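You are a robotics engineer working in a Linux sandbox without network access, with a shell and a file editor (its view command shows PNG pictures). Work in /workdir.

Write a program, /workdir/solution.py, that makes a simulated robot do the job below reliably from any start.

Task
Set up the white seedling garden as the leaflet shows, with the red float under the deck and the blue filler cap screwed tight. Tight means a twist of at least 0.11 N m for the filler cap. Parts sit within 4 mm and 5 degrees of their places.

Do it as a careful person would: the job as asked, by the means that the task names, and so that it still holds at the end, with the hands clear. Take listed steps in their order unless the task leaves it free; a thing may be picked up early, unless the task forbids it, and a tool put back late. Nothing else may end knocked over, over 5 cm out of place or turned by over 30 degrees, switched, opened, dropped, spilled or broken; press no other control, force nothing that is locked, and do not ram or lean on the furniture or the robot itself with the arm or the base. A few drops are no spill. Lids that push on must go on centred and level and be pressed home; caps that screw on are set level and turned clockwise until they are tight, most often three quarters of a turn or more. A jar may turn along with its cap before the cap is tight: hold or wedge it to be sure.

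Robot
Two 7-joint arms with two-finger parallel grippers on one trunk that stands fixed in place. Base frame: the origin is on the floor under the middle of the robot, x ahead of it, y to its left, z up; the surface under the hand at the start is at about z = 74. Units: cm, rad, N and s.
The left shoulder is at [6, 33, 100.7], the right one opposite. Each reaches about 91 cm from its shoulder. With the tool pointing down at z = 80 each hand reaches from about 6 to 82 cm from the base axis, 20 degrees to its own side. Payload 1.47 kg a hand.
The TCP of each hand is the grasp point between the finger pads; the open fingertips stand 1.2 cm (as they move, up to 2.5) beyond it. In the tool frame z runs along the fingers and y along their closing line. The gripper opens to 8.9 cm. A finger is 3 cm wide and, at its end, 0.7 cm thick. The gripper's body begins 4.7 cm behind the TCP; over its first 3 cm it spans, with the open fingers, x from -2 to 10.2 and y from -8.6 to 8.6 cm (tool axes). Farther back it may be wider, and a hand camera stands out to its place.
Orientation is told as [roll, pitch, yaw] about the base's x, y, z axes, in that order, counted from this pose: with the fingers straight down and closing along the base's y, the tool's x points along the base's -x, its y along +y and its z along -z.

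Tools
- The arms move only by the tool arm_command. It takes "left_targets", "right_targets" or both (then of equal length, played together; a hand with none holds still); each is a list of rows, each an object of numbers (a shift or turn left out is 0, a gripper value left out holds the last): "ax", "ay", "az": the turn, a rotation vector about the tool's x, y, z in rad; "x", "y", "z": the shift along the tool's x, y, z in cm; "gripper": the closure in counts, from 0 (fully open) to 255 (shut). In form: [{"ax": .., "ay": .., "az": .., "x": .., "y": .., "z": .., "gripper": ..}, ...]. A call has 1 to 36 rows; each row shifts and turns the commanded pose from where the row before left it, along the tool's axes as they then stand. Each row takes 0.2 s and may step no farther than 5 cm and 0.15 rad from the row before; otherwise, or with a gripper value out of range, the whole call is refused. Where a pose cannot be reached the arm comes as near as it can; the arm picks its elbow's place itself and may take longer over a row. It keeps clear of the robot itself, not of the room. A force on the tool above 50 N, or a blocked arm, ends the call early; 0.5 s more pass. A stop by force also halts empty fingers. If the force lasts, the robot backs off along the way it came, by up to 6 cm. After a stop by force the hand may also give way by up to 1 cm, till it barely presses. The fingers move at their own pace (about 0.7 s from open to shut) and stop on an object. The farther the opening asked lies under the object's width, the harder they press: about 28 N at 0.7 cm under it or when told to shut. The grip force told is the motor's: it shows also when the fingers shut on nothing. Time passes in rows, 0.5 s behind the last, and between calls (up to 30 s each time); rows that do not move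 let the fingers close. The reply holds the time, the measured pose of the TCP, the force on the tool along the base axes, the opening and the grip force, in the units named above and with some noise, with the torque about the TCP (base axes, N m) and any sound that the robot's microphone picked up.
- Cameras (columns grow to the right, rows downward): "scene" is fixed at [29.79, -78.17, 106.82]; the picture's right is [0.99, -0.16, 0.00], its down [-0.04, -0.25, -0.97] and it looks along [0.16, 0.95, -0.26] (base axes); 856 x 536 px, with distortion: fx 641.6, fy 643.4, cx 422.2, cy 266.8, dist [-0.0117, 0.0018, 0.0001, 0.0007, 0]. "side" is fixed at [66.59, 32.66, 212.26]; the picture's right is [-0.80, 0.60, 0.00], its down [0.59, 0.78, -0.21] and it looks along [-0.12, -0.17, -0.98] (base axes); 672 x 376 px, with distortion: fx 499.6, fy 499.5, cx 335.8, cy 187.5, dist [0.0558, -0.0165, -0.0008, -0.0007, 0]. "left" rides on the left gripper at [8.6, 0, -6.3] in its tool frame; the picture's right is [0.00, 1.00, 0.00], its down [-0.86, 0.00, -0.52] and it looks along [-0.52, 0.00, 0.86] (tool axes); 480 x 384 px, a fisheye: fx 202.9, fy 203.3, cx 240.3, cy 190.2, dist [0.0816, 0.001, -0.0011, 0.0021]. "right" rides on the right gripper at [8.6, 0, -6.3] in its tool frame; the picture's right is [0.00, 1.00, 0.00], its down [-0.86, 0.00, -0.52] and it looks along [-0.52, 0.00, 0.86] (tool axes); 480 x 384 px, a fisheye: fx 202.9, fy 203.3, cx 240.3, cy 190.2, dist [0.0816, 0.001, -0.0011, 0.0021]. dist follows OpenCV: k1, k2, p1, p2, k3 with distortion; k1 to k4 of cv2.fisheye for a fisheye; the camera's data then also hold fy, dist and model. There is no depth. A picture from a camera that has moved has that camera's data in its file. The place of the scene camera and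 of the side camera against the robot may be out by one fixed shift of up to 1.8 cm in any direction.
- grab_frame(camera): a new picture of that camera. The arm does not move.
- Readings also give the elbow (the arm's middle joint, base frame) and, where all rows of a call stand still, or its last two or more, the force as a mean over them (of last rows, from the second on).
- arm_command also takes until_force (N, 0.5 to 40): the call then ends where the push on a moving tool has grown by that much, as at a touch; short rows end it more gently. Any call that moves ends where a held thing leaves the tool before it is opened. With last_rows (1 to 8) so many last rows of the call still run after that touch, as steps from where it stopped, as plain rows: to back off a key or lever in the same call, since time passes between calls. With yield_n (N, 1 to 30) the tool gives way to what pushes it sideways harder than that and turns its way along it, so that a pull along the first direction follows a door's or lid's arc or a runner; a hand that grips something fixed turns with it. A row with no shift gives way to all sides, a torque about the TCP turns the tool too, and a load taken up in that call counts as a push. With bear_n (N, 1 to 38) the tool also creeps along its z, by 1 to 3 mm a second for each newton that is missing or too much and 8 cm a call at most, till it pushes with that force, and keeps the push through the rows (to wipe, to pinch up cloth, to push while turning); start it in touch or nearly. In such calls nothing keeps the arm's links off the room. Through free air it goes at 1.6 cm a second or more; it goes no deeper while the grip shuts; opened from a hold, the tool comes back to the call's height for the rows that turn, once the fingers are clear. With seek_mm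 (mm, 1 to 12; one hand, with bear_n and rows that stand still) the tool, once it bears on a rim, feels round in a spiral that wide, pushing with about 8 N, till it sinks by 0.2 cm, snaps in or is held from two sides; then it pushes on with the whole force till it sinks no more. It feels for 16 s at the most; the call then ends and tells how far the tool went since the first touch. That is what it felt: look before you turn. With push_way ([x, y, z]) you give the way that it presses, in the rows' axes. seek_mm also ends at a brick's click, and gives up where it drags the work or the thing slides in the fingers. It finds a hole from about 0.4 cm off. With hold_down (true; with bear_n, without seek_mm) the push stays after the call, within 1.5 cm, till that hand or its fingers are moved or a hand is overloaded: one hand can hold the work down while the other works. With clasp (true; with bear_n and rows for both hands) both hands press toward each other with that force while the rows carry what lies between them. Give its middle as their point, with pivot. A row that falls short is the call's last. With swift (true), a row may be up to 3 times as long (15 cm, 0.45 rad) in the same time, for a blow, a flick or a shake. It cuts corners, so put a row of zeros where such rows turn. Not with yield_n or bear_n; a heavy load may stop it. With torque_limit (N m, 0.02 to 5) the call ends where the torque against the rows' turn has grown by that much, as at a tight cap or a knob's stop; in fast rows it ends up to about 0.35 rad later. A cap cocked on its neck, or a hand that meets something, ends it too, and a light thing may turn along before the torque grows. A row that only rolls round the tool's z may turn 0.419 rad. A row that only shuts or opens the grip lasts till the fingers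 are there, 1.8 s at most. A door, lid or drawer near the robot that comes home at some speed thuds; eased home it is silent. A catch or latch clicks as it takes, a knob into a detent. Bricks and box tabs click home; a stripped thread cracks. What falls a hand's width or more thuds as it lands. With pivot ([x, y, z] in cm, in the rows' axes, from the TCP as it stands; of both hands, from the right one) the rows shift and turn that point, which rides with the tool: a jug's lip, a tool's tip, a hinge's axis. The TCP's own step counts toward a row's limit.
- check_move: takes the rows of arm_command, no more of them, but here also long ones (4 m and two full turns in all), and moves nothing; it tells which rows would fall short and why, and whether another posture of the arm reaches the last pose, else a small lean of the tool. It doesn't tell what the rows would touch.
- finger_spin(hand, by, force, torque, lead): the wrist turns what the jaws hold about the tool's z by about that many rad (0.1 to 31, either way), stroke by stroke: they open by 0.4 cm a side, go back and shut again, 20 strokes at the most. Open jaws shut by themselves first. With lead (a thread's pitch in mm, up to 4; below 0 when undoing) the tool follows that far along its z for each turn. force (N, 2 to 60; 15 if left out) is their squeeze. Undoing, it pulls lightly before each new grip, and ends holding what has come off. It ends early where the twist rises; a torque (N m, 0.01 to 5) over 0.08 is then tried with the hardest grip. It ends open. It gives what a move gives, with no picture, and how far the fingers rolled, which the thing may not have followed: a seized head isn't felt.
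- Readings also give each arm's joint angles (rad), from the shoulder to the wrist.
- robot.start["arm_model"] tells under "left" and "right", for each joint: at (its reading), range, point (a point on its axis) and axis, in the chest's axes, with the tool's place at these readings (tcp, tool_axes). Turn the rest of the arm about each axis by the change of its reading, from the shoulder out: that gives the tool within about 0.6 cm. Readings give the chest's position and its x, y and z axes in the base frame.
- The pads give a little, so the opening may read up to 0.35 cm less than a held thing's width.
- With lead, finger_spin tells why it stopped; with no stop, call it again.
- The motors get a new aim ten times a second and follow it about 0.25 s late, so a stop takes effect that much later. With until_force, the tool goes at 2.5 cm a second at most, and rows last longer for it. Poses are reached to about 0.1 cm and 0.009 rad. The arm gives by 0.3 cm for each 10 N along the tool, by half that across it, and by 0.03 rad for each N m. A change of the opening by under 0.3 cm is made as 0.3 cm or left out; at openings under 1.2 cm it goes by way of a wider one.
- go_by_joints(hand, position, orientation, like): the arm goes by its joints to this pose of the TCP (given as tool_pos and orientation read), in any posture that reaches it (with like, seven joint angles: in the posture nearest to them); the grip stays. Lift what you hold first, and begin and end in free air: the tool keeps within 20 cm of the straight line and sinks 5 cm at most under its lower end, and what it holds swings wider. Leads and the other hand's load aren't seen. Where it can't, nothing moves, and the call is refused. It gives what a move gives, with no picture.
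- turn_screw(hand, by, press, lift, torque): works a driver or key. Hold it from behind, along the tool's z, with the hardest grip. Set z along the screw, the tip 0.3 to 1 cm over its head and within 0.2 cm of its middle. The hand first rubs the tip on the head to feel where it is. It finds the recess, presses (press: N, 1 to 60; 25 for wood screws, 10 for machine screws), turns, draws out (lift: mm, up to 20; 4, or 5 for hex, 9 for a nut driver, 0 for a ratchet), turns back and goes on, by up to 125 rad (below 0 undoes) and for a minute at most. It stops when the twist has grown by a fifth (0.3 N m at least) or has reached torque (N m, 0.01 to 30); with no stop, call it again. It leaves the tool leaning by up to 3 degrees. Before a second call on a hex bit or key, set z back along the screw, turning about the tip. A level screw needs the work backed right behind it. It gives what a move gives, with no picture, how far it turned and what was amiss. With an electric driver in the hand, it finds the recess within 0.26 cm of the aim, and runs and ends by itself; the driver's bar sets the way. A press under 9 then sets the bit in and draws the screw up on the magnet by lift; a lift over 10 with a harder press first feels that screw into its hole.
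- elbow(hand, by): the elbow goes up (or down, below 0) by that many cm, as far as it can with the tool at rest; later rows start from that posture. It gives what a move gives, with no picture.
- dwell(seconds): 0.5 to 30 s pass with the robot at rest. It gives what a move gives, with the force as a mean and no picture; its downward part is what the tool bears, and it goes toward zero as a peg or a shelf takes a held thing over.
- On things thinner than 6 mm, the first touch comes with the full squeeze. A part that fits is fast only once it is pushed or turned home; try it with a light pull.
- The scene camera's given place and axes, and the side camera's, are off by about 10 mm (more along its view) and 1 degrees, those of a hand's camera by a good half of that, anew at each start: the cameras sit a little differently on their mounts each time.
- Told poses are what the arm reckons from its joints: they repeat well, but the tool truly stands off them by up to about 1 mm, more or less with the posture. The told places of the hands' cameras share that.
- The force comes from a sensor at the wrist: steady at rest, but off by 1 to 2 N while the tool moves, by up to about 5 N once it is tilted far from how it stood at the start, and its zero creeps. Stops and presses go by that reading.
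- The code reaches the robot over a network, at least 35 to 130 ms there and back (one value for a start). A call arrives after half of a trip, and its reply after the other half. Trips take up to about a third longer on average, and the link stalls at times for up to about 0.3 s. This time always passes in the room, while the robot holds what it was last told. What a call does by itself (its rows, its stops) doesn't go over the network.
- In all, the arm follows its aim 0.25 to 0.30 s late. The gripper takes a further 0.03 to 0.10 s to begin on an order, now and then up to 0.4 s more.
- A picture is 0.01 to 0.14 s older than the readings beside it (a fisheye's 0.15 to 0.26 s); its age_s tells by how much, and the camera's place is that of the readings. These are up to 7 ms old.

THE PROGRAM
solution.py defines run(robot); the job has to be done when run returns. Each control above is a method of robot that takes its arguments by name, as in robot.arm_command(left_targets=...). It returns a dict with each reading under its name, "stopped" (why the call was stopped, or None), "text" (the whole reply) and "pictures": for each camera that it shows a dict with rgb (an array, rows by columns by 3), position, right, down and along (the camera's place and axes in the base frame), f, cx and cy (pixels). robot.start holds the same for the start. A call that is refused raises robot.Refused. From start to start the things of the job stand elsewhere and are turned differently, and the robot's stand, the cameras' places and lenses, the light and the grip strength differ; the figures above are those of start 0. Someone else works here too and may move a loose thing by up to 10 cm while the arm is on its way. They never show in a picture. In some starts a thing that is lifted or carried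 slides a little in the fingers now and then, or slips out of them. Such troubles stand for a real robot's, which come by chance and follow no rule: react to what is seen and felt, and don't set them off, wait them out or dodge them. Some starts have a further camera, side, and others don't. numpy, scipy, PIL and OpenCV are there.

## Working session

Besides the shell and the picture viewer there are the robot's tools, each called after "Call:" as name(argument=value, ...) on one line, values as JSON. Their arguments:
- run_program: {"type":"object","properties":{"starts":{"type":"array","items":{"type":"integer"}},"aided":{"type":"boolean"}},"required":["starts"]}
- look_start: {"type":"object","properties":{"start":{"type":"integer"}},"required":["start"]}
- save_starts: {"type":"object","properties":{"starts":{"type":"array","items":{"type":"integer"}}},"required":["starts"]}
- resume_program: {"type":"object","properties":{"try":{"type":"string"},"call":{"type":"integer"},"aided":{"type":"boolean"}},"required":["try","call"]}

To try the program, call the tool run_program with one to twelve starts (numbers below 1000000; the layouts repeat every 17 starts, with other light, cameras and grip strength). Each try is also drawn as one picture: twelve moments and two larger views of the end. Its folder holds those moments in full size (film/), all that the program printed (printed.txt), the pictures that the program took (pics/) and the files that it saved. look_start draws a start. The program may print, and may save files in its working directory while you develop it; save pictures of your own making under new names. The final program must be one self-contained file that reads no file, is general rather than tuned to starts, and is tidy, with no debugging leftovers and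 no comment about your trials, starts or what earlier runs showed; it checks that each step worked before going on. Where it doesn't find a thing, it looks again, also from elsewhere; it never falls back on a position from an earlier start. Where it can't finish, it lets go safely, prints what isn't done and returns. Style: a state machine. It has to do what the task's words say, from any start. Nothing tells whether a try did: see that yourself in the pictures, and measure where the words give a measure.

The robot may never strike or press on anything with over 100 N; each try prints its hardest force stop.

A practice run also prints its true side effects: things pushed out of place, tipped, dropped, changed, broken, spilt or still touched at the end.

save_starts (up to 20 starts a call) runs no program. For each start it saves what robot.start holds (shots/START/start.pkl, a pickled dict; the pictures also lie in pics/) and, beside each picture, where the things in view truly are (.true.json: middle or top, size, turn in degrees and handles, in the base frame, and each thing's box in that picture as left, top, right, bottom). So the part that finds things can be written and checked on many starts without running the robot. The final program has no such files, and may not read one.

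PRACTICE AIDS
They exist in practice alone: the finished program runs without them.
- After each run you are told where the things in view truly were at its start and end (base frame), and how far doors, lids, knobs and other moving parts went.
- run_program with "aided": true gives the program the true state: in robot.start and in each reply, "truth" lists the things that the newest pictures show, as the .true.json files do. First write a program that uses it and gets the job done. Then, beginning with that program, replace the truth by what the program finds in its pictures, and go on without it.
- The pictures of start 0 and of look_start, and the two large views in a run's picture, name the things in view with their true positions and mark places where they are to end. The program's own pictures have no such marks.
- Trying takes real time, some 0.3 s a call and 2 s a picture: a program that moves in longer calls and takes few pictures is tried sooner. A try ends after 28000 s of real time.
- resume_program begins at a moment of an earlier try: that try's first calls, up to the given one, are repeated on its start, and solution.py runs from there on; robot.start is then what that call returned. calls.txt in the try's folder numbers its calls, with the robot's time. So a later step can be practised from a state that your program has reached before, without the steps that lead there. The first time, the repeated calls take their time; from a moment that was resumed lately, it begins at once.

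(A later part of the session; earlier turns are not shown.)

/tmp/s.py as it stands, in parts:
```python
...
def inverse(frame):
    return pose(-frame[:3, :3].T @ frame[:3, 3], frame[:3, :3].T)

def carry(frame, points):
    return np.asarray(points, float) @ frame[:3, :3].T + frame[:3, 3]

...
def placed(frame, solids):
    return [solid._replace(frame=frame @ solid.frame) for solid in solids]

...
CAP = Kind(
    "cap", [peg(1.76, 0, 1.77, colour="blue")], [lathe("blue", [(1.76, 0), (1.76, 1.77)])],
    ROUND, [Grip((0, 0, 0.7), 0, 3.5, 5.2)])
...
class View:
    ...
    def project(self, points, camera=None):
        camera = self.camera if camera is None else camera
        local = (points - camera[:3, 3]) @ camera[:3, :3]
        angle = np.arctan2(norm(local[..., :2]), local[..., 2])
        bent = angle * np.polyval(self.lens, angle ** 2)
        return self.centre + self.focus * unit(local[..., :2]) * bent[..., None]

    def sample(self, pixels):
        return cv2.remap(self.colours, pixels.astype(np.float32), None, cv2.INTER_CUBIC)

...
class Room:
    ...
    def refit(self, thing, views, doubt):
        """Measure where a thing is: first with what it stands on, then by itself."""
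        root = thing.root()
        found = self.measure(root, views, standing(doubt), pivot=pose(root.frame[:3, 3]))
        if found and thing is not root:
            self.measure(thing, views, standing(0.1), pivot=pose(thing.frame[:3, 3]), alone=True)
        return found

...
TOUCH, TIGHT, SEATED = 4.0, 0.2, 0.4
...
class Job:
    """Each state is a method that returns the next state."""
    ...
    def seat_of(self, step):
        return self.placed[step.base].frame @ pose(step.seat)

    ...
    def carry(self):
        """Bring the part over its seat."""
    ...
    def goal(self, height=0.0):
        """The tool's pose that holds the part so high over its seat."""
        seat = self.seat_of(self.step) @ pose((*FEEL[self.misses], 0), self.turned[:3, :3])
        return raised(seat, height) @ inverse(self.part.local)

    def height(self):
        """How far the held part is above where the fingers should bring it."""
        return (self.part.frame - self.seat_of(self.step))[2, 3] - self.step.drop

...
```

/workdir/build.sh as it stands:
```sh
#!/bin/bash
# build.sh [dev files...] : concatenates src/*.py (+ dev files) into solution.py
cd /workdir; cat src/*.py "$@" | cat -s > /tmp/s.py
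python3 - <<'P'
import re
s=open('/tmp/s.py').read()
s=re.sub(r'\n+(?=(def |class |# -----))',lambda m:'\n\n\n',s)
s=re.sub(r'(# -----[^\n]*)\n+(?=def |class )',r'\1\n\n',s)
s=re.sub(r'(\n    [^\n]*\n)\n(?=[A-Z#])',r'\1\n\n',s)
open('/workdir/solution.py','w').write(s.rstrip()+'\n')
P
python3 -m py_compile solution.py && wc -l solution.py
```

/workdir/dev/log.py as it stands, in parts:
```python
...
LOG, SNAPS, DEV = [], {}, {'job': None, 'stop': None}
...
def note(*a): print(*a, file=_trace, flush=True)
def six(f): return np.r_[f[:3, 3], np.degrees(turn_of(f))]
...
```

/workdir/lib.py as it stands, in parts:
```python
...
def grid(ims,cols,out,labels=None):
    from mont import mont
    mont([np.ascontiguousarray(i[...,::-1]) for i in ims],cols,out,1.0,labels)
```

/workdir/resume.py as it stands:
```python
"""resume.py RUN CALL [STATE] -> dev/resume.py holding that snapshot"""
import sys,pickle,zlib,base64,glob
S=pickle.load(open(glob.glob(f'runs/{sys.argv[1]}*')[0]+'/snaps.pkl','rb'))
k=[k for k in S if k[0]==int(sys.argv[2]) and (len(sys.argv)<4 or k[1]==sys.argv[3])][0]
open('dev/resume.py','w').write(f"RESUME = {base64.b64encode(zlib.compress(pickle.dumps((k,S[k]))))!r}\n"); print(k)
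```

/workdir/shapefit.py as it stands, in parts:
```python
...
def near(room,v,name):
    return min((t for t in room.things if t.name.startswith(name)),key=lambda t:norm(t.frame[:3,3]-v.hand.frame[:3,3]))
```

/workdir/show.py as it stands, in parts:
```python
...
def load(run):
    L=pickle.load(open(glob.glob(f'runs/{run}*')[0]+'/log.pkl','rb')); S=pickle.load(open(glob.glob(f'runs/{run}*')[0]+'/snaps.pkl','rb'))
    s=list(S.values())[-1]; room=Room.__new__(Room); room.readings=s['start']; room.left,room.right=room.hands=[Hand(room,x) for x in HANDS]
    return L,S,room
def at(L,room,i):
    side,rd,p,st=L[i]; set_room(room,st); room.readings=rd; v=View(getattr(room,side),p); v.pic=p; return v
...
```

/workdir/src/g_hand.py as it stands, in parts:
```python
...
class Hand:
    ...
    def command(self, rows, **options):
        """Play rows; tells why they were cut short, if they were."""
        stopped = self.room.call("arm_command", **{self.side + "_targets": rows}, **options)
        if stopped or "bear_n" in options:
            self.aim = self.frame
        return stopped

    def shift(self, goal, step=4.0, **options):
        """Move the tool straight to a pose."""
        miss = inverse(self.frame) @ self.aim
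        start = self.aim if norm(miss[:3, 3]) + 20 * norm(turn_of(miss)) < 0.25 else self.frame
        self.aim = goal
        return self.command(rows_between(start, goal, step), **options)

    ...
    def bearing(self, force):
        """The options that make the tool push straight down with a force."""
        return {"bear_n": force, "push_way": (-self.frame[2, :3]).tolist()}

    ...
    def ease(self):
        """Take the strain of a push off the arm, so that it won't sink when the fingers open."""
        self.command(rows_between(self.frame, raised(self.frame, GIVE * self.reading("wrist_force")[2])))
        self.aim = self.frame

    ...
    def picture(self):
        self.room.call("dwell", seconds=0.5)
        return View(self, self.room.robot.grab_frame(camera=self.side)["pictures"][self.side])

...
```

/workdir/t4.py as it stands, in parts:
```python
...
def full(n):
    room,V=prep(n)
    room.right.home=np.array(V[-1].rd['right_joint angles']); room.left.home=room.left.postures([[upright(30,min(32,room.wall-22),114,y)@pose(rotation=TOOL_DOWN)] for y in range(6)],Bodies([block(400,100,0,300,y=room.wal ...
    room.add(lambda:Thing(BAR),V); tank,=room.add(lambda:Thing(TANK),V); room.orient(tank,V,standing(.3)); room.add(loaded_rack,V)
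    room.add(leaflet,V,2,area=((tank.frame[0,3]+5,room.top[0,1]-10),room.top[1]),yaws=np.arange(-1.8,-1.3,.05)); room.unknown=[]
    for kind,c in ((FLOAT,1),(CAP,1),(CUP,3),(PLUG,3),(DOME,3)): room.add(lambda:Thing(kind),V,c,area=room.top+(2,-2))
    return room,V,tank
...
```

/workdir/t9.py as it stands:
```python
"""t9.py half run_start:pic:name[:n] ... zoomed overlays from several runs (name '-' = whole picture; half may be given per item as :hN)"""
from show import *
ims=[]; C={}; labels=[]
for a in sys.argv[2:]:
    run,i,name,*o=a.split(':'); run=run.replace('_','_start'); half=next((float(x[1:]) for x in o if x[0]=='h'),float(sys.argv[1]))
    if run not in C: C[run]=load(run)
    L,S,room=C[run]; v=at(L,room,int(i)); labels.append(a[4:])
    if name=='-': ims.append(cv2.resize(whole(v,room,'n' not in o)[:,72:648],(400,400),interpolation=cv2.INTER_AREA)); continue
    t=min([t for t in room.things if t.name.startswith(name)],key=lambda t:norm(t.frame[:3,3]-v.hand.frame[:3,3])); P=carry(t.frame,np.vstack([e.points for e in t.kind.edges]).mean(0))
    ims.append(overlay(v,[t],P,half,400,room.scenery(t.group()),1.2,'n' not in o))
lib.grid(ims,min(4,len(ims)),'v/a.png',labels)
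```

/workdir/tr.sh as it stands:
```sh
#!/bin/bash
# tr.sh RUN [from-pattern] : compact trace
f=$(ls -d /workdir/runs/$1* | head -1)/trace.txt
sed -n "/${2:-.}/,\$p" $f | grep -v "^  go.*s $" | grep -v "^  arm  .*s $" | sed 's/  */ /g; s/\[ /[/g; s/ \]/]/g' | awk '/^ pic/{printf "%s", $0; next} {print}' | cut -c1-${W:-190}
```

View /workdir/v/a.png

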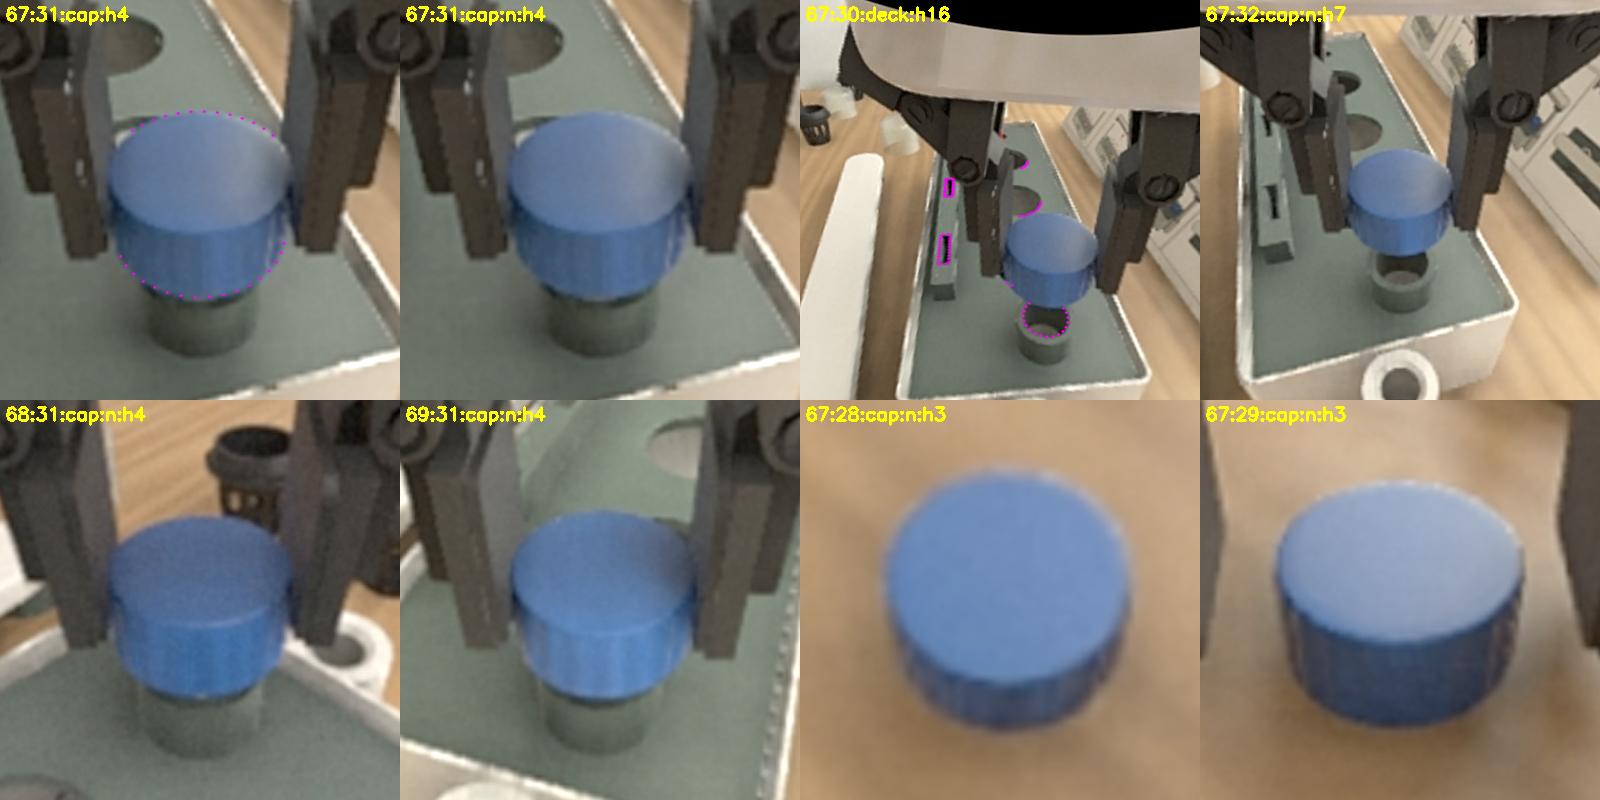

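```bash
cd /workdir && W=150 ./tr.sh 020_start66 "APPROACH.*yellow" | sed '/SETBACK/q' | grep -v "until_force.*s $" | cut -c1-130 | head -40; python3 t9.py 4 020_66:118:yellow:h4 020_66:119:yellow:h4 020_66:119:yellow:n:h2.5 020_66:118:deck:h8 020_66:65:dome:h5 020_66:66:dome:h5 020_66:66:dome:n:h5 020_66:77:dome:h5
```

```text
[621] APPROACH t=905 yellow marker [52.06 -32.4] right cost 0.1 tilt 0.00
 pic 116 fit rack 0.95 43 d [0.09 -0.02 0. 0. 0. -0.21]
 fit yellow marker 0.94 43 d [0. 0. 0. 0. 0. -0.01] e [0. 0.1 -0.]
[625] GRASP t=910
 pic 117 fit rack 0.86 79 d [-0.01 0.01 0. 0. 0. -0.02]
 fit yellow marker 0.86 79 d [-0. -0. -0. 0. 0. -0.01] e [0. 0.1 -0.]
[632] CARRY t=920
[635] AIM t=924
 pic 118 fit yellow marker 0.84 28 d [-0.05 -0.03 0. 0.03 -0.54 0.01] e [-0. 0.1 -0.]
 fit tank 0.75 241 d [0.01 -0. 0. 0. 0. -0.05] e [0. -0. 0.]
 pic 119 fit yellow marker 0.88 60 d [-0.01 -0.01 0.02 -0. -0.18 0.01] e [-0.1 0.1 0.]
 fit tank 0.72 429 d [0. 0.01 0. 0. 0. 0.02] e [0. -0. 0.]
[641] SEAT t=929
 arm {'until_force': 4.0} [64.6,-14.91,87.58] m[0.07 -0.01 2.15] F [-0.2,-0.3,1.6] T [0.0,-0.05,0.0] w 2.4 g 27.7 el -27.52 1.5s s
 arm {'bear_n': 5} [64.63,-14.92,87.5] m[0.03 -0.01 -0.08] F [-0.6,-1.0,4.5] T [-0.02,-0.11,-0.02] w 2.4 g 28.0 el -27.5 1.4s 
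[645] AIM t=934
 pic 120 fit yellow marker 0.88 31 d [0.02 0. 0.01 -0.01 0.42 0.] e [-0. 0. -0.]
 fit tank 0.74 234 d [0.03 0.01 0. 0. 0. -0.01] e [0. -0. 0.]
 pic 121 fit yellow marker 0.87 60 d [-0.01 -0. -0. -0.01 0.09 0.01] e [-0. 0.1 -0.]
 fit tank 0.72 408 d [-0.01 -0.01 0. 0. 0. -0.01] e [0. -0. 0.]
[651] SEAT t=939
 arm {'until_force': 4.0} [64.79,-14.88,87.61] m[0.11 0.01 2.18] F [-0.1,-0.6,1.6] T [0.03,-0.02,-0.01] w 2.4 g 28.0 el -27.5 1.4s
 arm {'bear_n': 5} [64.81,-14.87,87.56] m[0.02 0.01 -0.05] F [-1.0,-1.0,4.8] T [-0.06,-0.08,-0.03] w 2.4 g 27.9 el -27.5 1.5s 
[655] AIM t=944
 pic 122 fit yellow marker 0.87 29 d [-0. 0. 0.01 -0. -0.06 0.] e [-0. 0.1 -0.]
 fit tank 0.75 236 d [0.01 0.02 0. 0. 0. 0.04] e [0. 0. 0.]
 pic 123 fit yellow marker 0.93 63 d [-0.01 -0. 0. -0.01 -0.03 0.01] e [-0. 0.1 0.]
 fit tank 0.71 411 d [-0.01 -0.02 0. 0. 0. -0.02] e [0. -0. 0.]
[661] SEAT t=949
 arm {'until_force': 4.0} [64.42,-14.95,86.84] m[0.03 -0.05 1.39] F [0.0,-0.1,1.8] T [-0.06,-0.05,-0.01] w 2.4 g 28.2 el -27.4 2.2
 arm {'bear_n': 5} [64.42,-14.94,86.79] m[0. 0.01 -0.05] F [0.5,-0.6,4.1] T [-0.07,-0.09,-0.03] w 2.4 g 27.9 el -27.4 1.5s 
[665] AIM t=956
 pic 124 fit yellow marker 0.85 30 d [0.01 -0.01 -0. 0.01 0.46 -0.] e [0. 0. -0.1]
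 fit tank 0.76 242 d [-0. -0. 0. 0. 0. 0.01] e [0. -0. 0.]
 pic 125 fit yellow marker 0.87 61 d [-0.01 0.01 -0. -0.02 -0. 0.] e [0. 0. -0.]
 fit tank 0.73 434 d [-0. -0. 0. 0. 0. 0.01] e [0. -0. 0.]
[671] SEAT t=960
 arm {'until_force': 4.0} [64.61,-15.1,86.84] m[0.06 -0.05 1.39] F [-0.6,-0.4,1.7] T [0.0,-0.08,-0.01] w 2.4 g 27.3 el -27.51 2.3s
 arm {'bear_n': 5} [64.55,-15.0,86.58] m[-0.06 0.1 -0.26] F [-0.7,1.8,3.7] T [0.08,-0.05,-0.01] w 2.4 g 28.0 el -27.51 1.4s 
[675] AIM t=967
```

View /workdir/v/a.png

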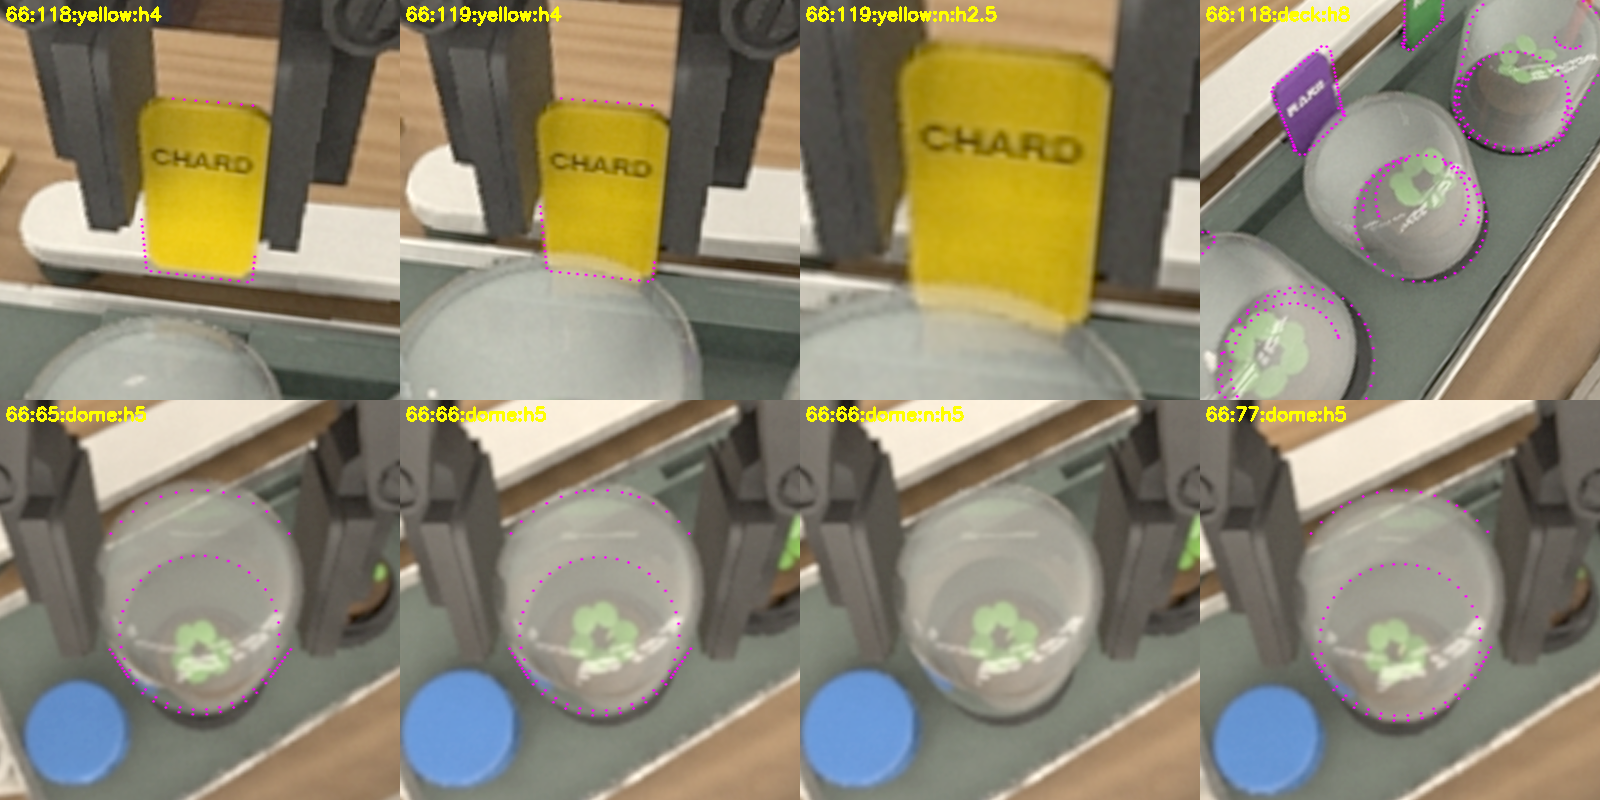

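```bash
cd /workdir
W=130 ./tr.sh 020_start64 "APPROACH.*post at the cap" | head -4;  W=130 ./tr.sh 020_start66 "APPROACH.*post at the cap" | head -4; sed -n '/APPROACH.*green/,/SETBACK/p' runs/020_start69/trace.txt | sed 's/  */ /g' | cut -c1-150; sed -n '/APPROACH.*plug at the float/,/SETBACK/p' runs/020_start66/trace.txt | sed 's/  */ /g' | cut -c1-150 | tail -12; python3 t9.py 4 020_64:105:post:h9 020_66:139:post:h9 020_66:60:plug:n:h7 020_66:59:plug:n:h7 020_65:25:-  020_63:111:- 020_64:105:-:n 020_69:106:-:n
```

```text
[597] APPROACH t=822 post at the cap's end [75.26 -21.15] right cost 1.1 tilt 0.15
 pic 105 fit rack 0.65 59 d [0.18 0.98 0. 0. 0. 2.24]
 fit post 0.65 59 d [0.01 0. 0. 0. 0. -0.] e [0.1 1.4 -0.]
[601] GRASP t=826
[743] APPROACH t=1046 post at the cap's end [68.62 -29.59] right cost 0.1 tilt 0.00
 pic 139 fit rack 0.62 56 d [-0.91 0.75 0. 0. 0. 2.4]
 fit post 0.63 57 d [-0.03 0. 0. 0. 0. -0.] e [-1.1 1.3 -0.]
[747] GRASP t=1051
[465] APPROACH t=665 green marker [ 52.72 -38.63] right cost 0.7 tilt 0.00
 go left [ 30. 27.5 114. ] q [-0.08 -0.75 0.16 2.15 0.12 1.73 -0.08] dq 0.02 dp 0.08 w 5.8 3.0s 
 arm [30.02,-45.98,114.05] m[0.02 0.02 0.05] F [0.2,-0.8,0.6] T [0.1,0.04,0.0] w 3.79 g 0.0 el -26.9 1.4s 
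 go right [ 52.72 -38.63 89.29] q [-0.16 0.09 0.04 2.15 -0.01 0.9 -0.17] dq 0.04 dp 0.09 w 3.79 1.9s 
 pic 84
 fit rack 0.82 204 d [-0.01 -0. 0. 0. 0. -0.14]
 fit green marker 0.94 43 d [0.11 0. 0. 0. 0. 0. ] e [ 0.2 -0.1 0. ]
[470] GRASP t=672
 arm [52.86,-38.62,87.41] m[0.04 0.01 0.12] F [0.0,-0.8,0.6] T [0.11,0.01,0.0] w 3.79 g 0.1 el -34.2 1.0s 
 arm {'until_force': 5} [52.85,-38.58,80.3] m[0.03 0.05 0.01] F [0.1,-0.7,0.5] T [0.1,0.03,0.0] w 3.79 g 0.1 el -34.81 3.4s 
 pic 85
 fit rack 0.82 337 d [ 0. 0.02 0. 0. 0. -0.04]
 fit green marker 0.89 82 d [-0. 0. 0. 0. 0. 0.01] e [ 0.2 -0.1 0. ]
 arm [52.85,-38.58,80.31] m[0.03 0.03 0.02] F [0.0,-0.8,0.5] T [0.11,0.01,0.01] w 3.79 g 0.0 el -34.81 1.0s 
 arm [52.85,-38.58,80.31] m[0.03 0.03 0.02] F [0.1,-0.6,0.6] T [0.08,0.03,0.0] w 2.4 g 25.1 el -34.81 1.3s 
 arm [52.85,-38.57,89.39] m[0. 0.01 0.08] F [0.1,-1.0,0.5] T [0.14,0.04,-0.01] w 0.0 g 20.1 el -33.99 1.6s stopped in row 4 ): the held thing left the
[477] CARRY t=682
 go right [ 54.52 -30.06 89.58] q [-0.05 0.13 0.11 2.09 -0.02 0.92 0.02] dq 0.07 dp 0.15 w 0.0 1.9s 
 go right [ 56.17 -21.61 89.71] q [ 0.16 0.22 0.06 1.98 -0.01 0.95 0.19] dq 0.03 dp 0.09 w 0.0 1.2s 
 go right [ 57.83 -13.16 89.85] q [ 0.34 0.34 0.03 1.8 -0.01 1. 0.33] dq 0.01 dp 0.12 w 0.0 1.0s 
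 go right [59.48 -4.71 89.99] q [ 0.48 0.51 0.01 1.54 -0.01 1.09 0.46] dq 0.01 dp 0.10 w 0.0 1.1s 
[481] AIM t=687
 pic 86
 fit green marker 0.00 0 d [ 0. 0. -0. -0. 0. -0.]
SETBACK the green marker isn't in the hand
 arm [62.56,34.35,80.86] m[0.04 0.01 0.01] F [-0.4,0.8,0.6] T [-0.14,-0.06,-0.01] w 4.92 g 0.1 el 33.8 1.0s 
 arm [62.56,34.36,80.89] m[0.04 0.02 0.04] F [-0.3,1.4,1.0] T [-0.18,-0.05,-0.02] w 3.0 g 28.1 el 33.8 1.2s 
 arm [62.51,34.38,89.84] m[-0.05 0.02 -0.05] F [-1.0,1.3,0.3] T [-0.21,-0.13,-0.01] w 2.52 g 27.7 el 33.61 1.5s 
[330] CARRY t=503
 go left [64.08 25.51 90.23] q [ 0.09 0.35 0.02 1.82 0.03 0.83 -0.28] dq 0.01 dp 0.13 w 2.52 1.1s 
 go left [65.63 16.69 90.65] q [ 0.23 0.45 0.03 1.66 0.03 0.89 -0.26] dq 0.02 dp 0.09 w 2.52 1.1s 
 go left [67.19 7.86 91.07] q [ 0.37 0.6 0.01 1.41 0.04 0.99 -0.26] dq 0.01 dp 0.06 w 2.52 1.1s 
 go left [68.75 -0.97 91.5 ] q [ 0.48 0.83 0. 1.02 0.04 1.15 -0.27] dq 0.00 dp 0.06 w 2.52 1.5s 
[334] AIM t=508
 pic 60
 fit plug 0.07 2 d [-0.03 0. -0.02 -0. -0.37 -0. ]
SETBACK the plug isn't in the hand
```

View /workdir/v/a.png

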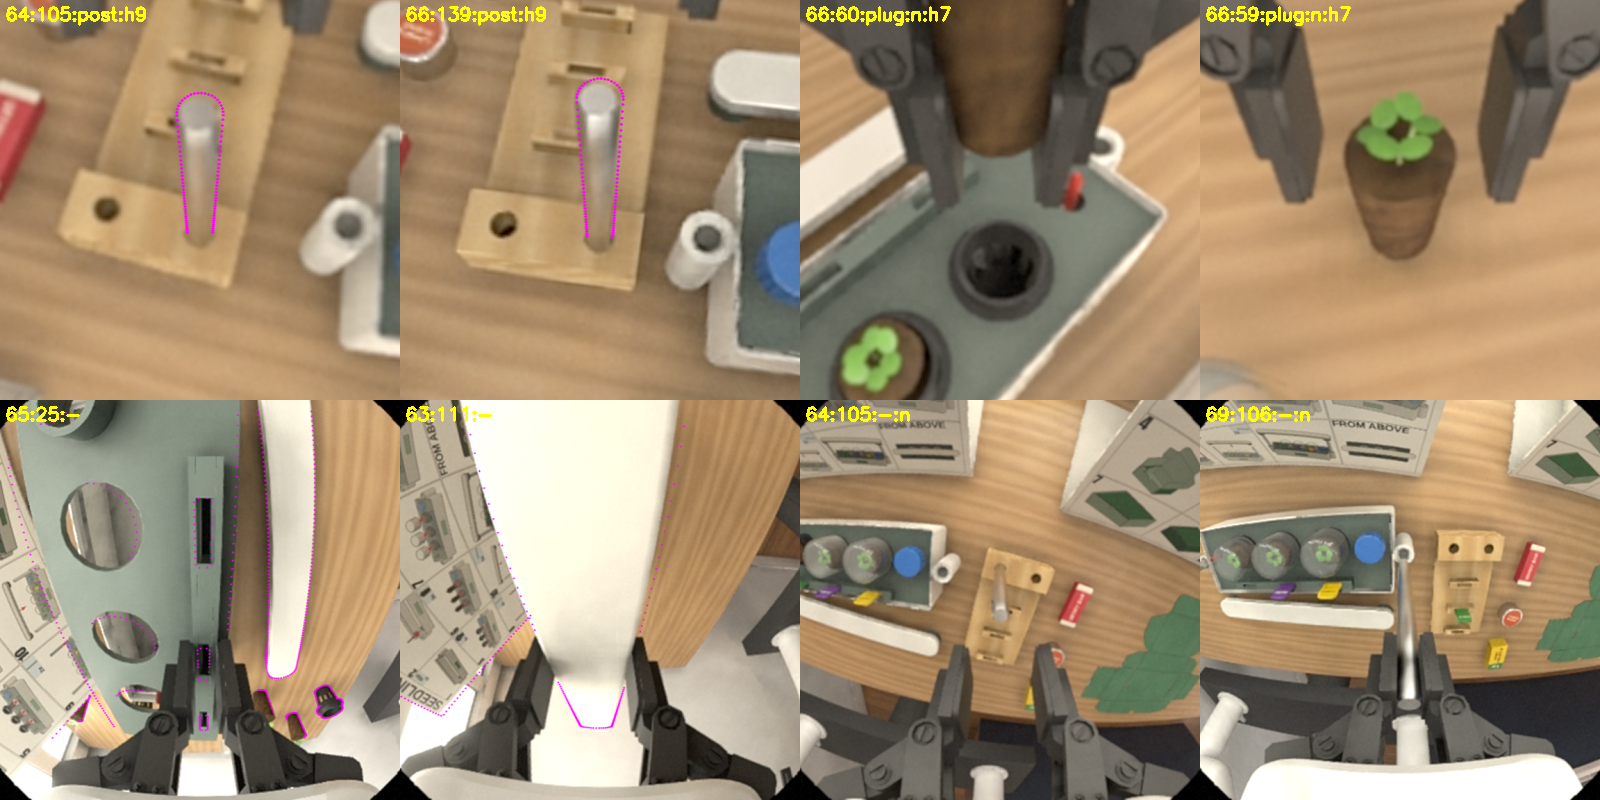

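```bash
cd /workdir && cat > dev/x.py <<'E'
def seat(self):
    hand, step = self.hand, self.step
    DEV['text'] = False
    hand.shift(self.goal(step.drop - 0.4 * bool(step.push)), step=0.2, until_force=TOUCH)
    note('height', self.height())
    if self.height() > SEATED:
        DEV['text'] = True
        hand.command([{"z": 0.0}] * 4, seek_mm=4, **hand.bearing(step.push + 2))
        DEV['text'] = False
    hand.ease()
    note('height', self.height(), six(inverse(self.seat_of(step)) @ self.part.frame))
    v = hand.picture(); self.room.refit(self.placed['tank'], [v], 0.1)
    return self.release if step.kind is not CAP else None
Job.seat = seat
DEV['stop'] = lambda job, name: name == 'choose'
E
python3 resume.py 020_start67 128 seat && ./build.sh dev/log.py dev/resume.py dev/x.py; sed -n '/APPROACH.*cup at the float/,/SETBACK/p' runs/020_start67/trace.txt | sed 's/  */ /g' | cut -c1-170; python3 t9.py 4 020_67:55:net:h9 020_67:56:net:h9 020_67:57:-:n 020_64:81:dome:h12
```

```text
(128, 'seat')
1643 solution.py
[254] APPROACH t=346 net cup at the float's end [40.69 17.39] left cost 1.1 tilt 0.15
 arm [63.52,-12.41,90.35] m[-0.03 0. 0.03] F [-0.2,-0.6,-0.1] T [0.09,-0.02,0.02] w 6.56 g 0.1 el 16.39 2.8s 
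 go left [40.63 17.19 88.56] q [ 0.54 -0.16 -0.04 2.46 -0.2 0.89 1.94] dq 0.04 dp 0.07 w 6.53 2.4s 
 pic 56
 fit net cup 0.88 66 d [ 0. -0.02 0. 0. 0. 0.02] e [-0. -0. 0.]
[258] GRASP t=353
 arm [40.64,17.14,86.58] m[ 0.01 -0.03 0.02] F [-0.4,-0.3,0.0] T [0.04,-0.07,-0.01] w 6.56 g 0.1 el 32.2 1.0s 
 arm {'until_force': 5} [40.72,17.12,80.19] m[ 0.09 -0.05 0.63] F [-0.7,-0.2,1.6] T [0.03,-0.08,-0.02] w 6.56 g 0.1 el 29.98 3.7s stopped in row 2 : the force on the tool
SETBACK the hand met something on its way to the net cup
```

Call:
resume_program(try="020_start67", call=128, aided=true)

```text
start 67: the program ran to its end; ended at 198 s after 5 calls; force stops 0; side effects: garden cap is still touched; picture: runs/021_start67/film.png
truly, at the start (base frame, cm): garden tank middle [62.6, -12.4, 77.5], turned -96.0 degrees; level float middle [43.3, -28.2, 78.1], turned 149.0 degrees; garden deck middle [38.5, -8.7, 75.1], turned -88.0 degrees; net cup middle [40.7, 17.4, 76.5], turned -168.0 degrees; seedling plug middle [34.2, 29.5, 76.6], turned 6.0 degrees; clear dome middle [42.0, 28.7, 76.3], turned 117.0 degrees; kale marker middle [53.4, -37.8, 77.5], turned -97.0 degrees; net cup middle [42.8, 37.6, 76.5], turned -105.0 degrees; seedling plug middle [73.3, 35.2, 76.6], turned 114.0 degrees; clear dome middle [68.6, 23.5, 76.3], turned 68.0 degrees; basil marker middle [58.4, -38.4, 77.5], turned -97.0 degrees; net cup middle [57.8, 26.1, 76.5], turned -43.0 degrees; seedling plug middle [60.7, 17.0, 76.6], turned -172.0 degrees; clear dome middle [53.1, 12.6, 76.3], turned -7.0 degrees; chard marker middle [48.5, -37.2, 77.5], turned -97.0 degrees; lamp post middle [65.3, -36.6, 83.5], turned -97.0 degrees
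truly, at the end (base frame, cm): garden tank middle [62.6, -12.4, 77.5], turned -96.0 degrees; level float middle [65.1, -0.4, 78.7], turned 113.0 degrees; garden deck middle [62.7, -12.3, 81.1], turned -96.0 degrees; net cup middle [40.7, 17.4, 76.5], turned -168.0 degrees; seedling plug middle [34.2, 29.5, 76.6], turned 6.0 degrees; clear dome middle [42.0, 28.7, 76.3], turned 117.0 degrees; kale marker middle [53.4, -37.8, 77.5], turned -97.0 degrees; net cup middle [42.8, 37.6, 76.5], turned -105.0 degrees; seedling plug middle [73.3, 35.2, 76.6], turned 114.0 degrees; clear dome middle [68.6, 23.5, 76.3], turned 68.0 degrees; basil marker middle [58.4, -38.4, 77.5], turned -97.0 degrees; net cup middle [57.8, 26.1, 76.5], turned -43.0 degrees; seedling plug middle [60.7, 17.0, 76.6], turned -172.0 degrees; clear dome middle [53.1, 12.6, 76.3], turned -7.0 degrees; chard marker middle [48.5, -37.2, 77.5], turned -97.0 degrees; lamp post middle [65.3, -36.6, 83.5], turned -97.0 degrees
```

View /workdir/v/a.png

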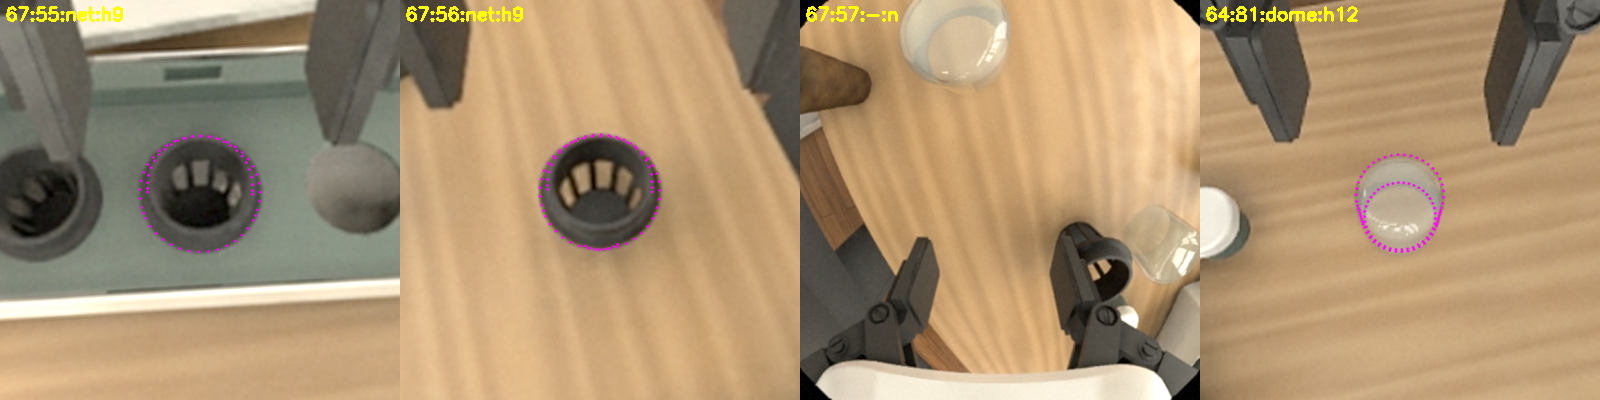

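```bash
cd /workdir && sed 's/  */ /g' runs/021*/trace.txt | grep -v "^left\|^right\|^chest" | cut -c1-260; python3 resume.py 020_start66 366 seat && ./build.sh dev/log.py dev/resume.py dev/x.py
```

```text
 arm {'until_force': 4.0} [62.6,-24.48,85.33] m[0.03 0.01 1.24] F [-0.7,0.4,0.3] T [-0.04,-0.1,-0.01] w 3.57 g 22.5 el -30.19 2.2s stopped in row 7 ): the force on the tool changed by as much as was asked; the 
height 0.8421044142939025
 arm {'seek_mm': 4,'bear_n': 8} [62.57,-24.49,84.51] m[-0.03 -0.01 -0.82] F [-0.3,0.0,0.8] T [0.0,-0.04,-0.02] w 3.57 g 22.3 el -30.19 4.3s stopped in row 4 ): it sank and bears again,or is held from two sides; the com
 ! [('the right tool went since the first touch', [-0.12, -0.04, -0.78])]
time_s: 195.5
the right tool went since the first touch: [-0.12, -0.04, -0.78]
stopped in row 4 (right hand): it sank and bears again, or is held from two sides; the commanded pose is now the measured one
 arm [62.59,-24.49,84.51] m[0.02 0. 0. ] F [-0.3,0.1,0.3] T [0.01,-0.03,-0.02] w 3.57 g 22.0 el -30.19 1.0s 
height 0.02161028884480065 [ -0.02 0.06 0.72 0.6 -0.85 164.68]
 pic 0
 fit tank 0.83 181 d [-0.04 -0. 0. 0. 0. 0.13] e [0. 0.1 0. ]
cpu 0.13139982100000003
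(366, 'seat')
1643 solution.py
```

Call:
resume_program(try="020_start66", call=366)

```text
start 66: the program ran to its end; ended at 563 s after 9 calls; force stops 0; side effects: none; picture: runs/022_start66/film.png
truly, at the start (base frame, cm): garden tank middle [68.0, -7.9, 77.5], turned -87.0 degrees; level float middle [81.9, -31.0, 78.1], turned 82.0 degrees; garden deck middle [43.3, -13.3, 75.1], turned -90.0 degrees; net cup middle [69.4, 16.4, 76.5], turned 159.0 degrees; seedling plug middle [62.7, 34.3, 76.6], turned 91.0 degrees; clear dome middle [47.7, 23.4, 76.3], turned -73.0 degrees; kale marker middle [57.2, -32.5, 77.5], turned -90.0 degrees; net cup middle [57.6, 22.9, 76.5], turned -21.0 degrees; seedling plug middle [45.5, 35.1, 76.6], turned 1.0 degrees; clear dome middle [69.1, 27.4, 76.3], turned -146.0 degrees; basil marker middle [62.2, -32.5, 77.5], turned -90.0 degrees; net cup middle [39.8, 26.1, 76.5], turned 99.0 degrees; seedling plug middle [82.6, 36.1, 76.6], turned 90.0 degrees; clear dome middle [43.3, 44.5, 76.3], turned -72.0 degrees; chard marker middle [52.2, -32.5, 77.5], turned -90.0 degrees; lamp post middle [68.8, -29.7, 83.5], turned -90.0 degrees
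truly, at the end (base frame, cm): garden tank middle [68.0, -7.9, 77.5], turned -88.0 degrees; level float middle [68.6, 4.4, 78.7], turned 84.0 degrees; garden deck middle [67.9, -8.0, 81.1], turned -88.0 degrees; net cup middle [68.9, -1.2, 79.2], turned 130.0 degrees; seedling plug middle [69.0, -1.3, 79.7], turned 71.0 degrees; clear dome middle [47.7, 23.4, 76.3], turned -73.0 degrees; kale marker middle [57.2, -32.5, 77.5], turned -90.0 degrees; net cup middle [69.1, -7.9, 79.2], turned -58.0 degrees; seedling plug middle [69.3, -14.9, 79.7], turned -140.0 degrees; clear dome middle [69.1, 27.4, 76.3], turned -146.0 degrees; basil marker middle [62.2, -32.5, 77.5], turned -90.0 degrees; net cup middle [69.4, -14.8, 79.2], turned -47.0 degrees; seedling plug middle [69.0, -7.8, 79.7], turned 47.0 degrees; clear dome middle [69.5, -14.9, 83.1], turned 134.0 degrees; chard marker middle [52.2, -32.5, 77.5], turned -90.0 degrees; lamp post middle [68.8, -29.7, 83.5], turned -90.0 degrees
```

```bash
cd /workdir && sed 's/  */ /g' runs/022*/trace.txt | grep -v "^left\|^right\|^chest" | cut -c1-200;  python3 t9.py 4 022_66:0:dome:h5 022_66:0:dome:n:h5 022_66:1:dome:h5 022_66:1:dome:n:h5
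```

```text
 arm {'until_force': 4.0} [69.16,-14.55,86.25] m[ 0.09 -0.08 1.5 ] F [-0.8,0.8,2.2] T [-0.06,-0.08,-0.01] w 4.84 g 25.6 el 16.0 4.1s stopped in row 17): the force on the tool changed by as much as was
height 1.0966540920042007
 arm {'seek_mm': 4,'bear_n': 8} [68.95,-14.71,85.31] m[-0.21 -0.16 -0.94] F [-0.6,1.0,2.3] T [-0.14,-0.08,-0.01] w 4.8 g 24.9 el 15.8 7.2s stopped in row 4 : it sank and bears again,or is held from tw
 ! [('the left tool went since the first touch', [-0.2, -0.15, -0.91])]
time_s: 557.5
the left tool went since the first touch: [-0.2, -0.15, -0.91]
stopped in row 4 (left hand): it sank and bears again, or is held from two sides; the commanded pose is now the measured one
 arm [68.93,-14.71,85.33] m[-0.02 0. 0.02] F [-0.8,0.9,0.9] T [-0.12,-0.06,-0.02] w 4.8 g 25.5 el 15.8 0.8s 
height 0.1825587428182729 [ 0.22 -0.08 0.18 0.42 1.02 -119.68]
 pic 0
 fit tank 0.73 180 d [-0.03 -0. 0. 0. 0. -0.07]
[371] RELEASE t=559 off [ 0.24 -0. 0.27 0.48 1.05 -119.5 ]
 arm [68.97,-14.72,85.42] m[ 0.04 -0.01 0.09] F [-0.6,0.8,1.3] T [-0.1,-0.02,-0.03] w 5.8 g 0.1 el 15.8 1.3s 
 arm [68.95,-14.71,92.47] m[-0.02 0.01 0.05] F [-0.6,1.0,0.7] T [-0.14,-0.03,-0.03] w 5.8 g 0.1 el 16.31 1.4s 
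[373] CHECK t=562
 pic 1
 fit tank 0.79 232 d [-0.01 -0.01 0. 0. 0. 0.01]
 fit dome 0.78 76 d [ 0.2 0.03 0.32 -0.25 0.51 -0.1 ]
cpu 0.171992904
```

```bash
cd /workdir
cat shapefit.py show.py; grep -n "^def \|^class " lib.py
```

```text
"""optimise a kind's profile on logged views"""
from show import *
from scipy.optimize import minimize
def score(kind,cases,detail=False):
    tot=[]
    for v,frame,others in cases:
        t=Thing(kind,frame); p,*r=visible_edges(t,v,opaque(others+t.solids()),True)
        if len(p)<5: continue
        n,pl,su=v.edge_profiles(p,*r,4); tot.append((su*np.exp(-.5*(pl/.8)**2)).max(1).mean())
    return np.round(tot,2) if detail else np.mean(tot)
class Frozen(View):
    camera=None
def freeze(v):
    c=v.camera; v.__class__=Frozen; v.camera=c; return v
def optimise(mk,x0,cases,groups,step=.1):
    """groups: index of the free xy offset for each case"""
    x0=np.array(x0,float); n=len(x0); G=max(groups)+1
    def f(x,detail=False):
        return -score(mk(x[:n]),[(v,pose((*x[n+2*g:n+2*g+2],0))@fr,o) for (v,fr,o),g in zip(cases,groups)],detail)+(0 if detail else .15*np.sum((x[:n]-x0)**2)+.2*np.sum(x[n:]**2))
    x=np.r_[x0,np.zeros(2*G)]; print('before',-f(x,True)); best=f(x)
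    for s in (step,step,step/2,step/2,step/4):
        for k in list(range(n,len(x)))+list(range(n)):
            for d in (s,-s):
                while True:
                    y=x.copy(); y[k]+=d; e=f(y)
                    if e<best: x,best=y,e
                    else: break
    print('after',-f(x,True),x[:n],x[n:]); return x
def near(room,v,name):
    return min((t for t in room.things if t.name.startswith(name)),key=lambda t:norm(t.frame[:3,3]-v.hand.frame[:3,3]))
"""show.py RUN pic:thing[:half] ... -> v/a.png; thing index/name in the room state of the NEXT picture (after the fits)"""
from off import *
_o=open; exec(open('dev/log.py').read().split("_view_init =")[0].replace("open('trace.txt', 'w')","sys.stdout"))
def load(run):
    L=pickle.load(open(glob.glob(f'runs/{run}*')[0]+'/log.pkl','rb')); S=pickle.load(open(glob.glob(f'runs/{run}*')[0]+'/snaps.pkl','rb'))
    s=list(S.values())[-1]; room=Room.__new__(Room); room.readings=s['start']; room.left,room.right=room.hands=[Hand(room,x) for x in HANDS]
    return L,S,room
def at(L,room,i):
    side,rd,p,st=L[i]; set_room(room,st); room.readings=rd; v=View(getattr(room,side),p); v.pic=p; return v
def whole(v,room,dots=True,gain=1.3,scale=1.5):
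    im=cv2.resize((255*np.clip(v.pic['rgb']*gain/255,0,1)**.8).astype(np.uint8),None,fx=scale,fy=scale,interpolation=cv2.INTER_CUBIC); B=opaque(room.scenery())
    for t in room.things if dots else []:
        if t.kind.edges:
            for u in (v.project(visible_edges(t,v,B,True)[0])+.5)*scale-.5: cv2.circle(im,(int(u[0]*16),int(u[1]*16)),10,(255,0,255),-1,cv2.LINE_AA,4)
    return im
if __name__=='__main__':
    L,S,room=load(sys.argv[1]); ims=[]
    for a in sys.argv[2:]:
        i=int(a.strip('n')); ims.append(whole(at(L,room,i),room,'n' not in a))
    lib.grid(ims,2 if len(ims)<5 else 3,'v/a.png',sys.argv[2:])
4:def ori2R(o): return Rot.from_euler('xyz',o).as_matrix()@R0
5:def R2ori(R): return Rot.from_matrix(R@R0).as_euler('xyz')
6:class Cam:
33:def loadcam(png):
35:def plane_view(cam,o,u,v,w,h,res):
40:def save(n,rgb): cv2.imwrite(n,np.ascontiguousarray(rgb[...,::-1]))
41:def tri(cams,uvs):
46:def zoom(cam,P,half,size=600,gain=1.5,up=(0,0,1)):
60:def grid(ims,cols,out,labels=None):
```

```bash
cd /workdir && cat > u1.py <<'E'
from shapefit import *
def rect(v,frame,z,x0=-8,x1=8,y0=-11,y1=16,res=18):
    g=np.stack(np.meshgrid(np.arange(y0,y1,1/res),np.arange(x0,x1,1/res)),-1)[...,::-1]
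    P=carry(frame,np.dstack([g,np.full(g.shape[:2],z)])); im=np.clip(v.sample(v.project(P))*1.25,0,255).astype(np.uint8)
    for y in range(y0+1,y1): cv2.line(im,(int((y-y0)*res),0),(int((y-y0)*res),14 if y%5==0 else 6),(255,0,255),1)
    for x in range(x0+1,x1): cv2.line(im,(0,int((x-x0)*res)),(14 if x%5==0 else 6,int((x-x0)*res)),(255,0,255),1)
    return im
L,S,room=load('020_start68'); ims=[];lab=[]
import re
pics=[int(x) for x in re.findall(r'pic (\d+)\n\s+fit rack',open('runs/020_start68/trace.txt').read())]; print(pics)
for i,z in ((pics[0],2.7),(pics[2],2.7),(pics[4],2.7),(pics[6],4.0),(pics[8],4.0),(pics[9],4.0),(pics[6],1.2),(pics[8],1.2),(pics[4],1.2)):
    v=at(L,room,pics[0]+1); f=near(room,v,'rack').frame; v=at(L,room,i); ims.append(rect(v,f,z)); lab.append(f'{i} z{z}')
lib.grid(ims,3,'v/a.png',lab)
E
python3 u1.py
```

```text
[82, 83, 87, 88, 92, 93, 97, 98, 102, 103]
```

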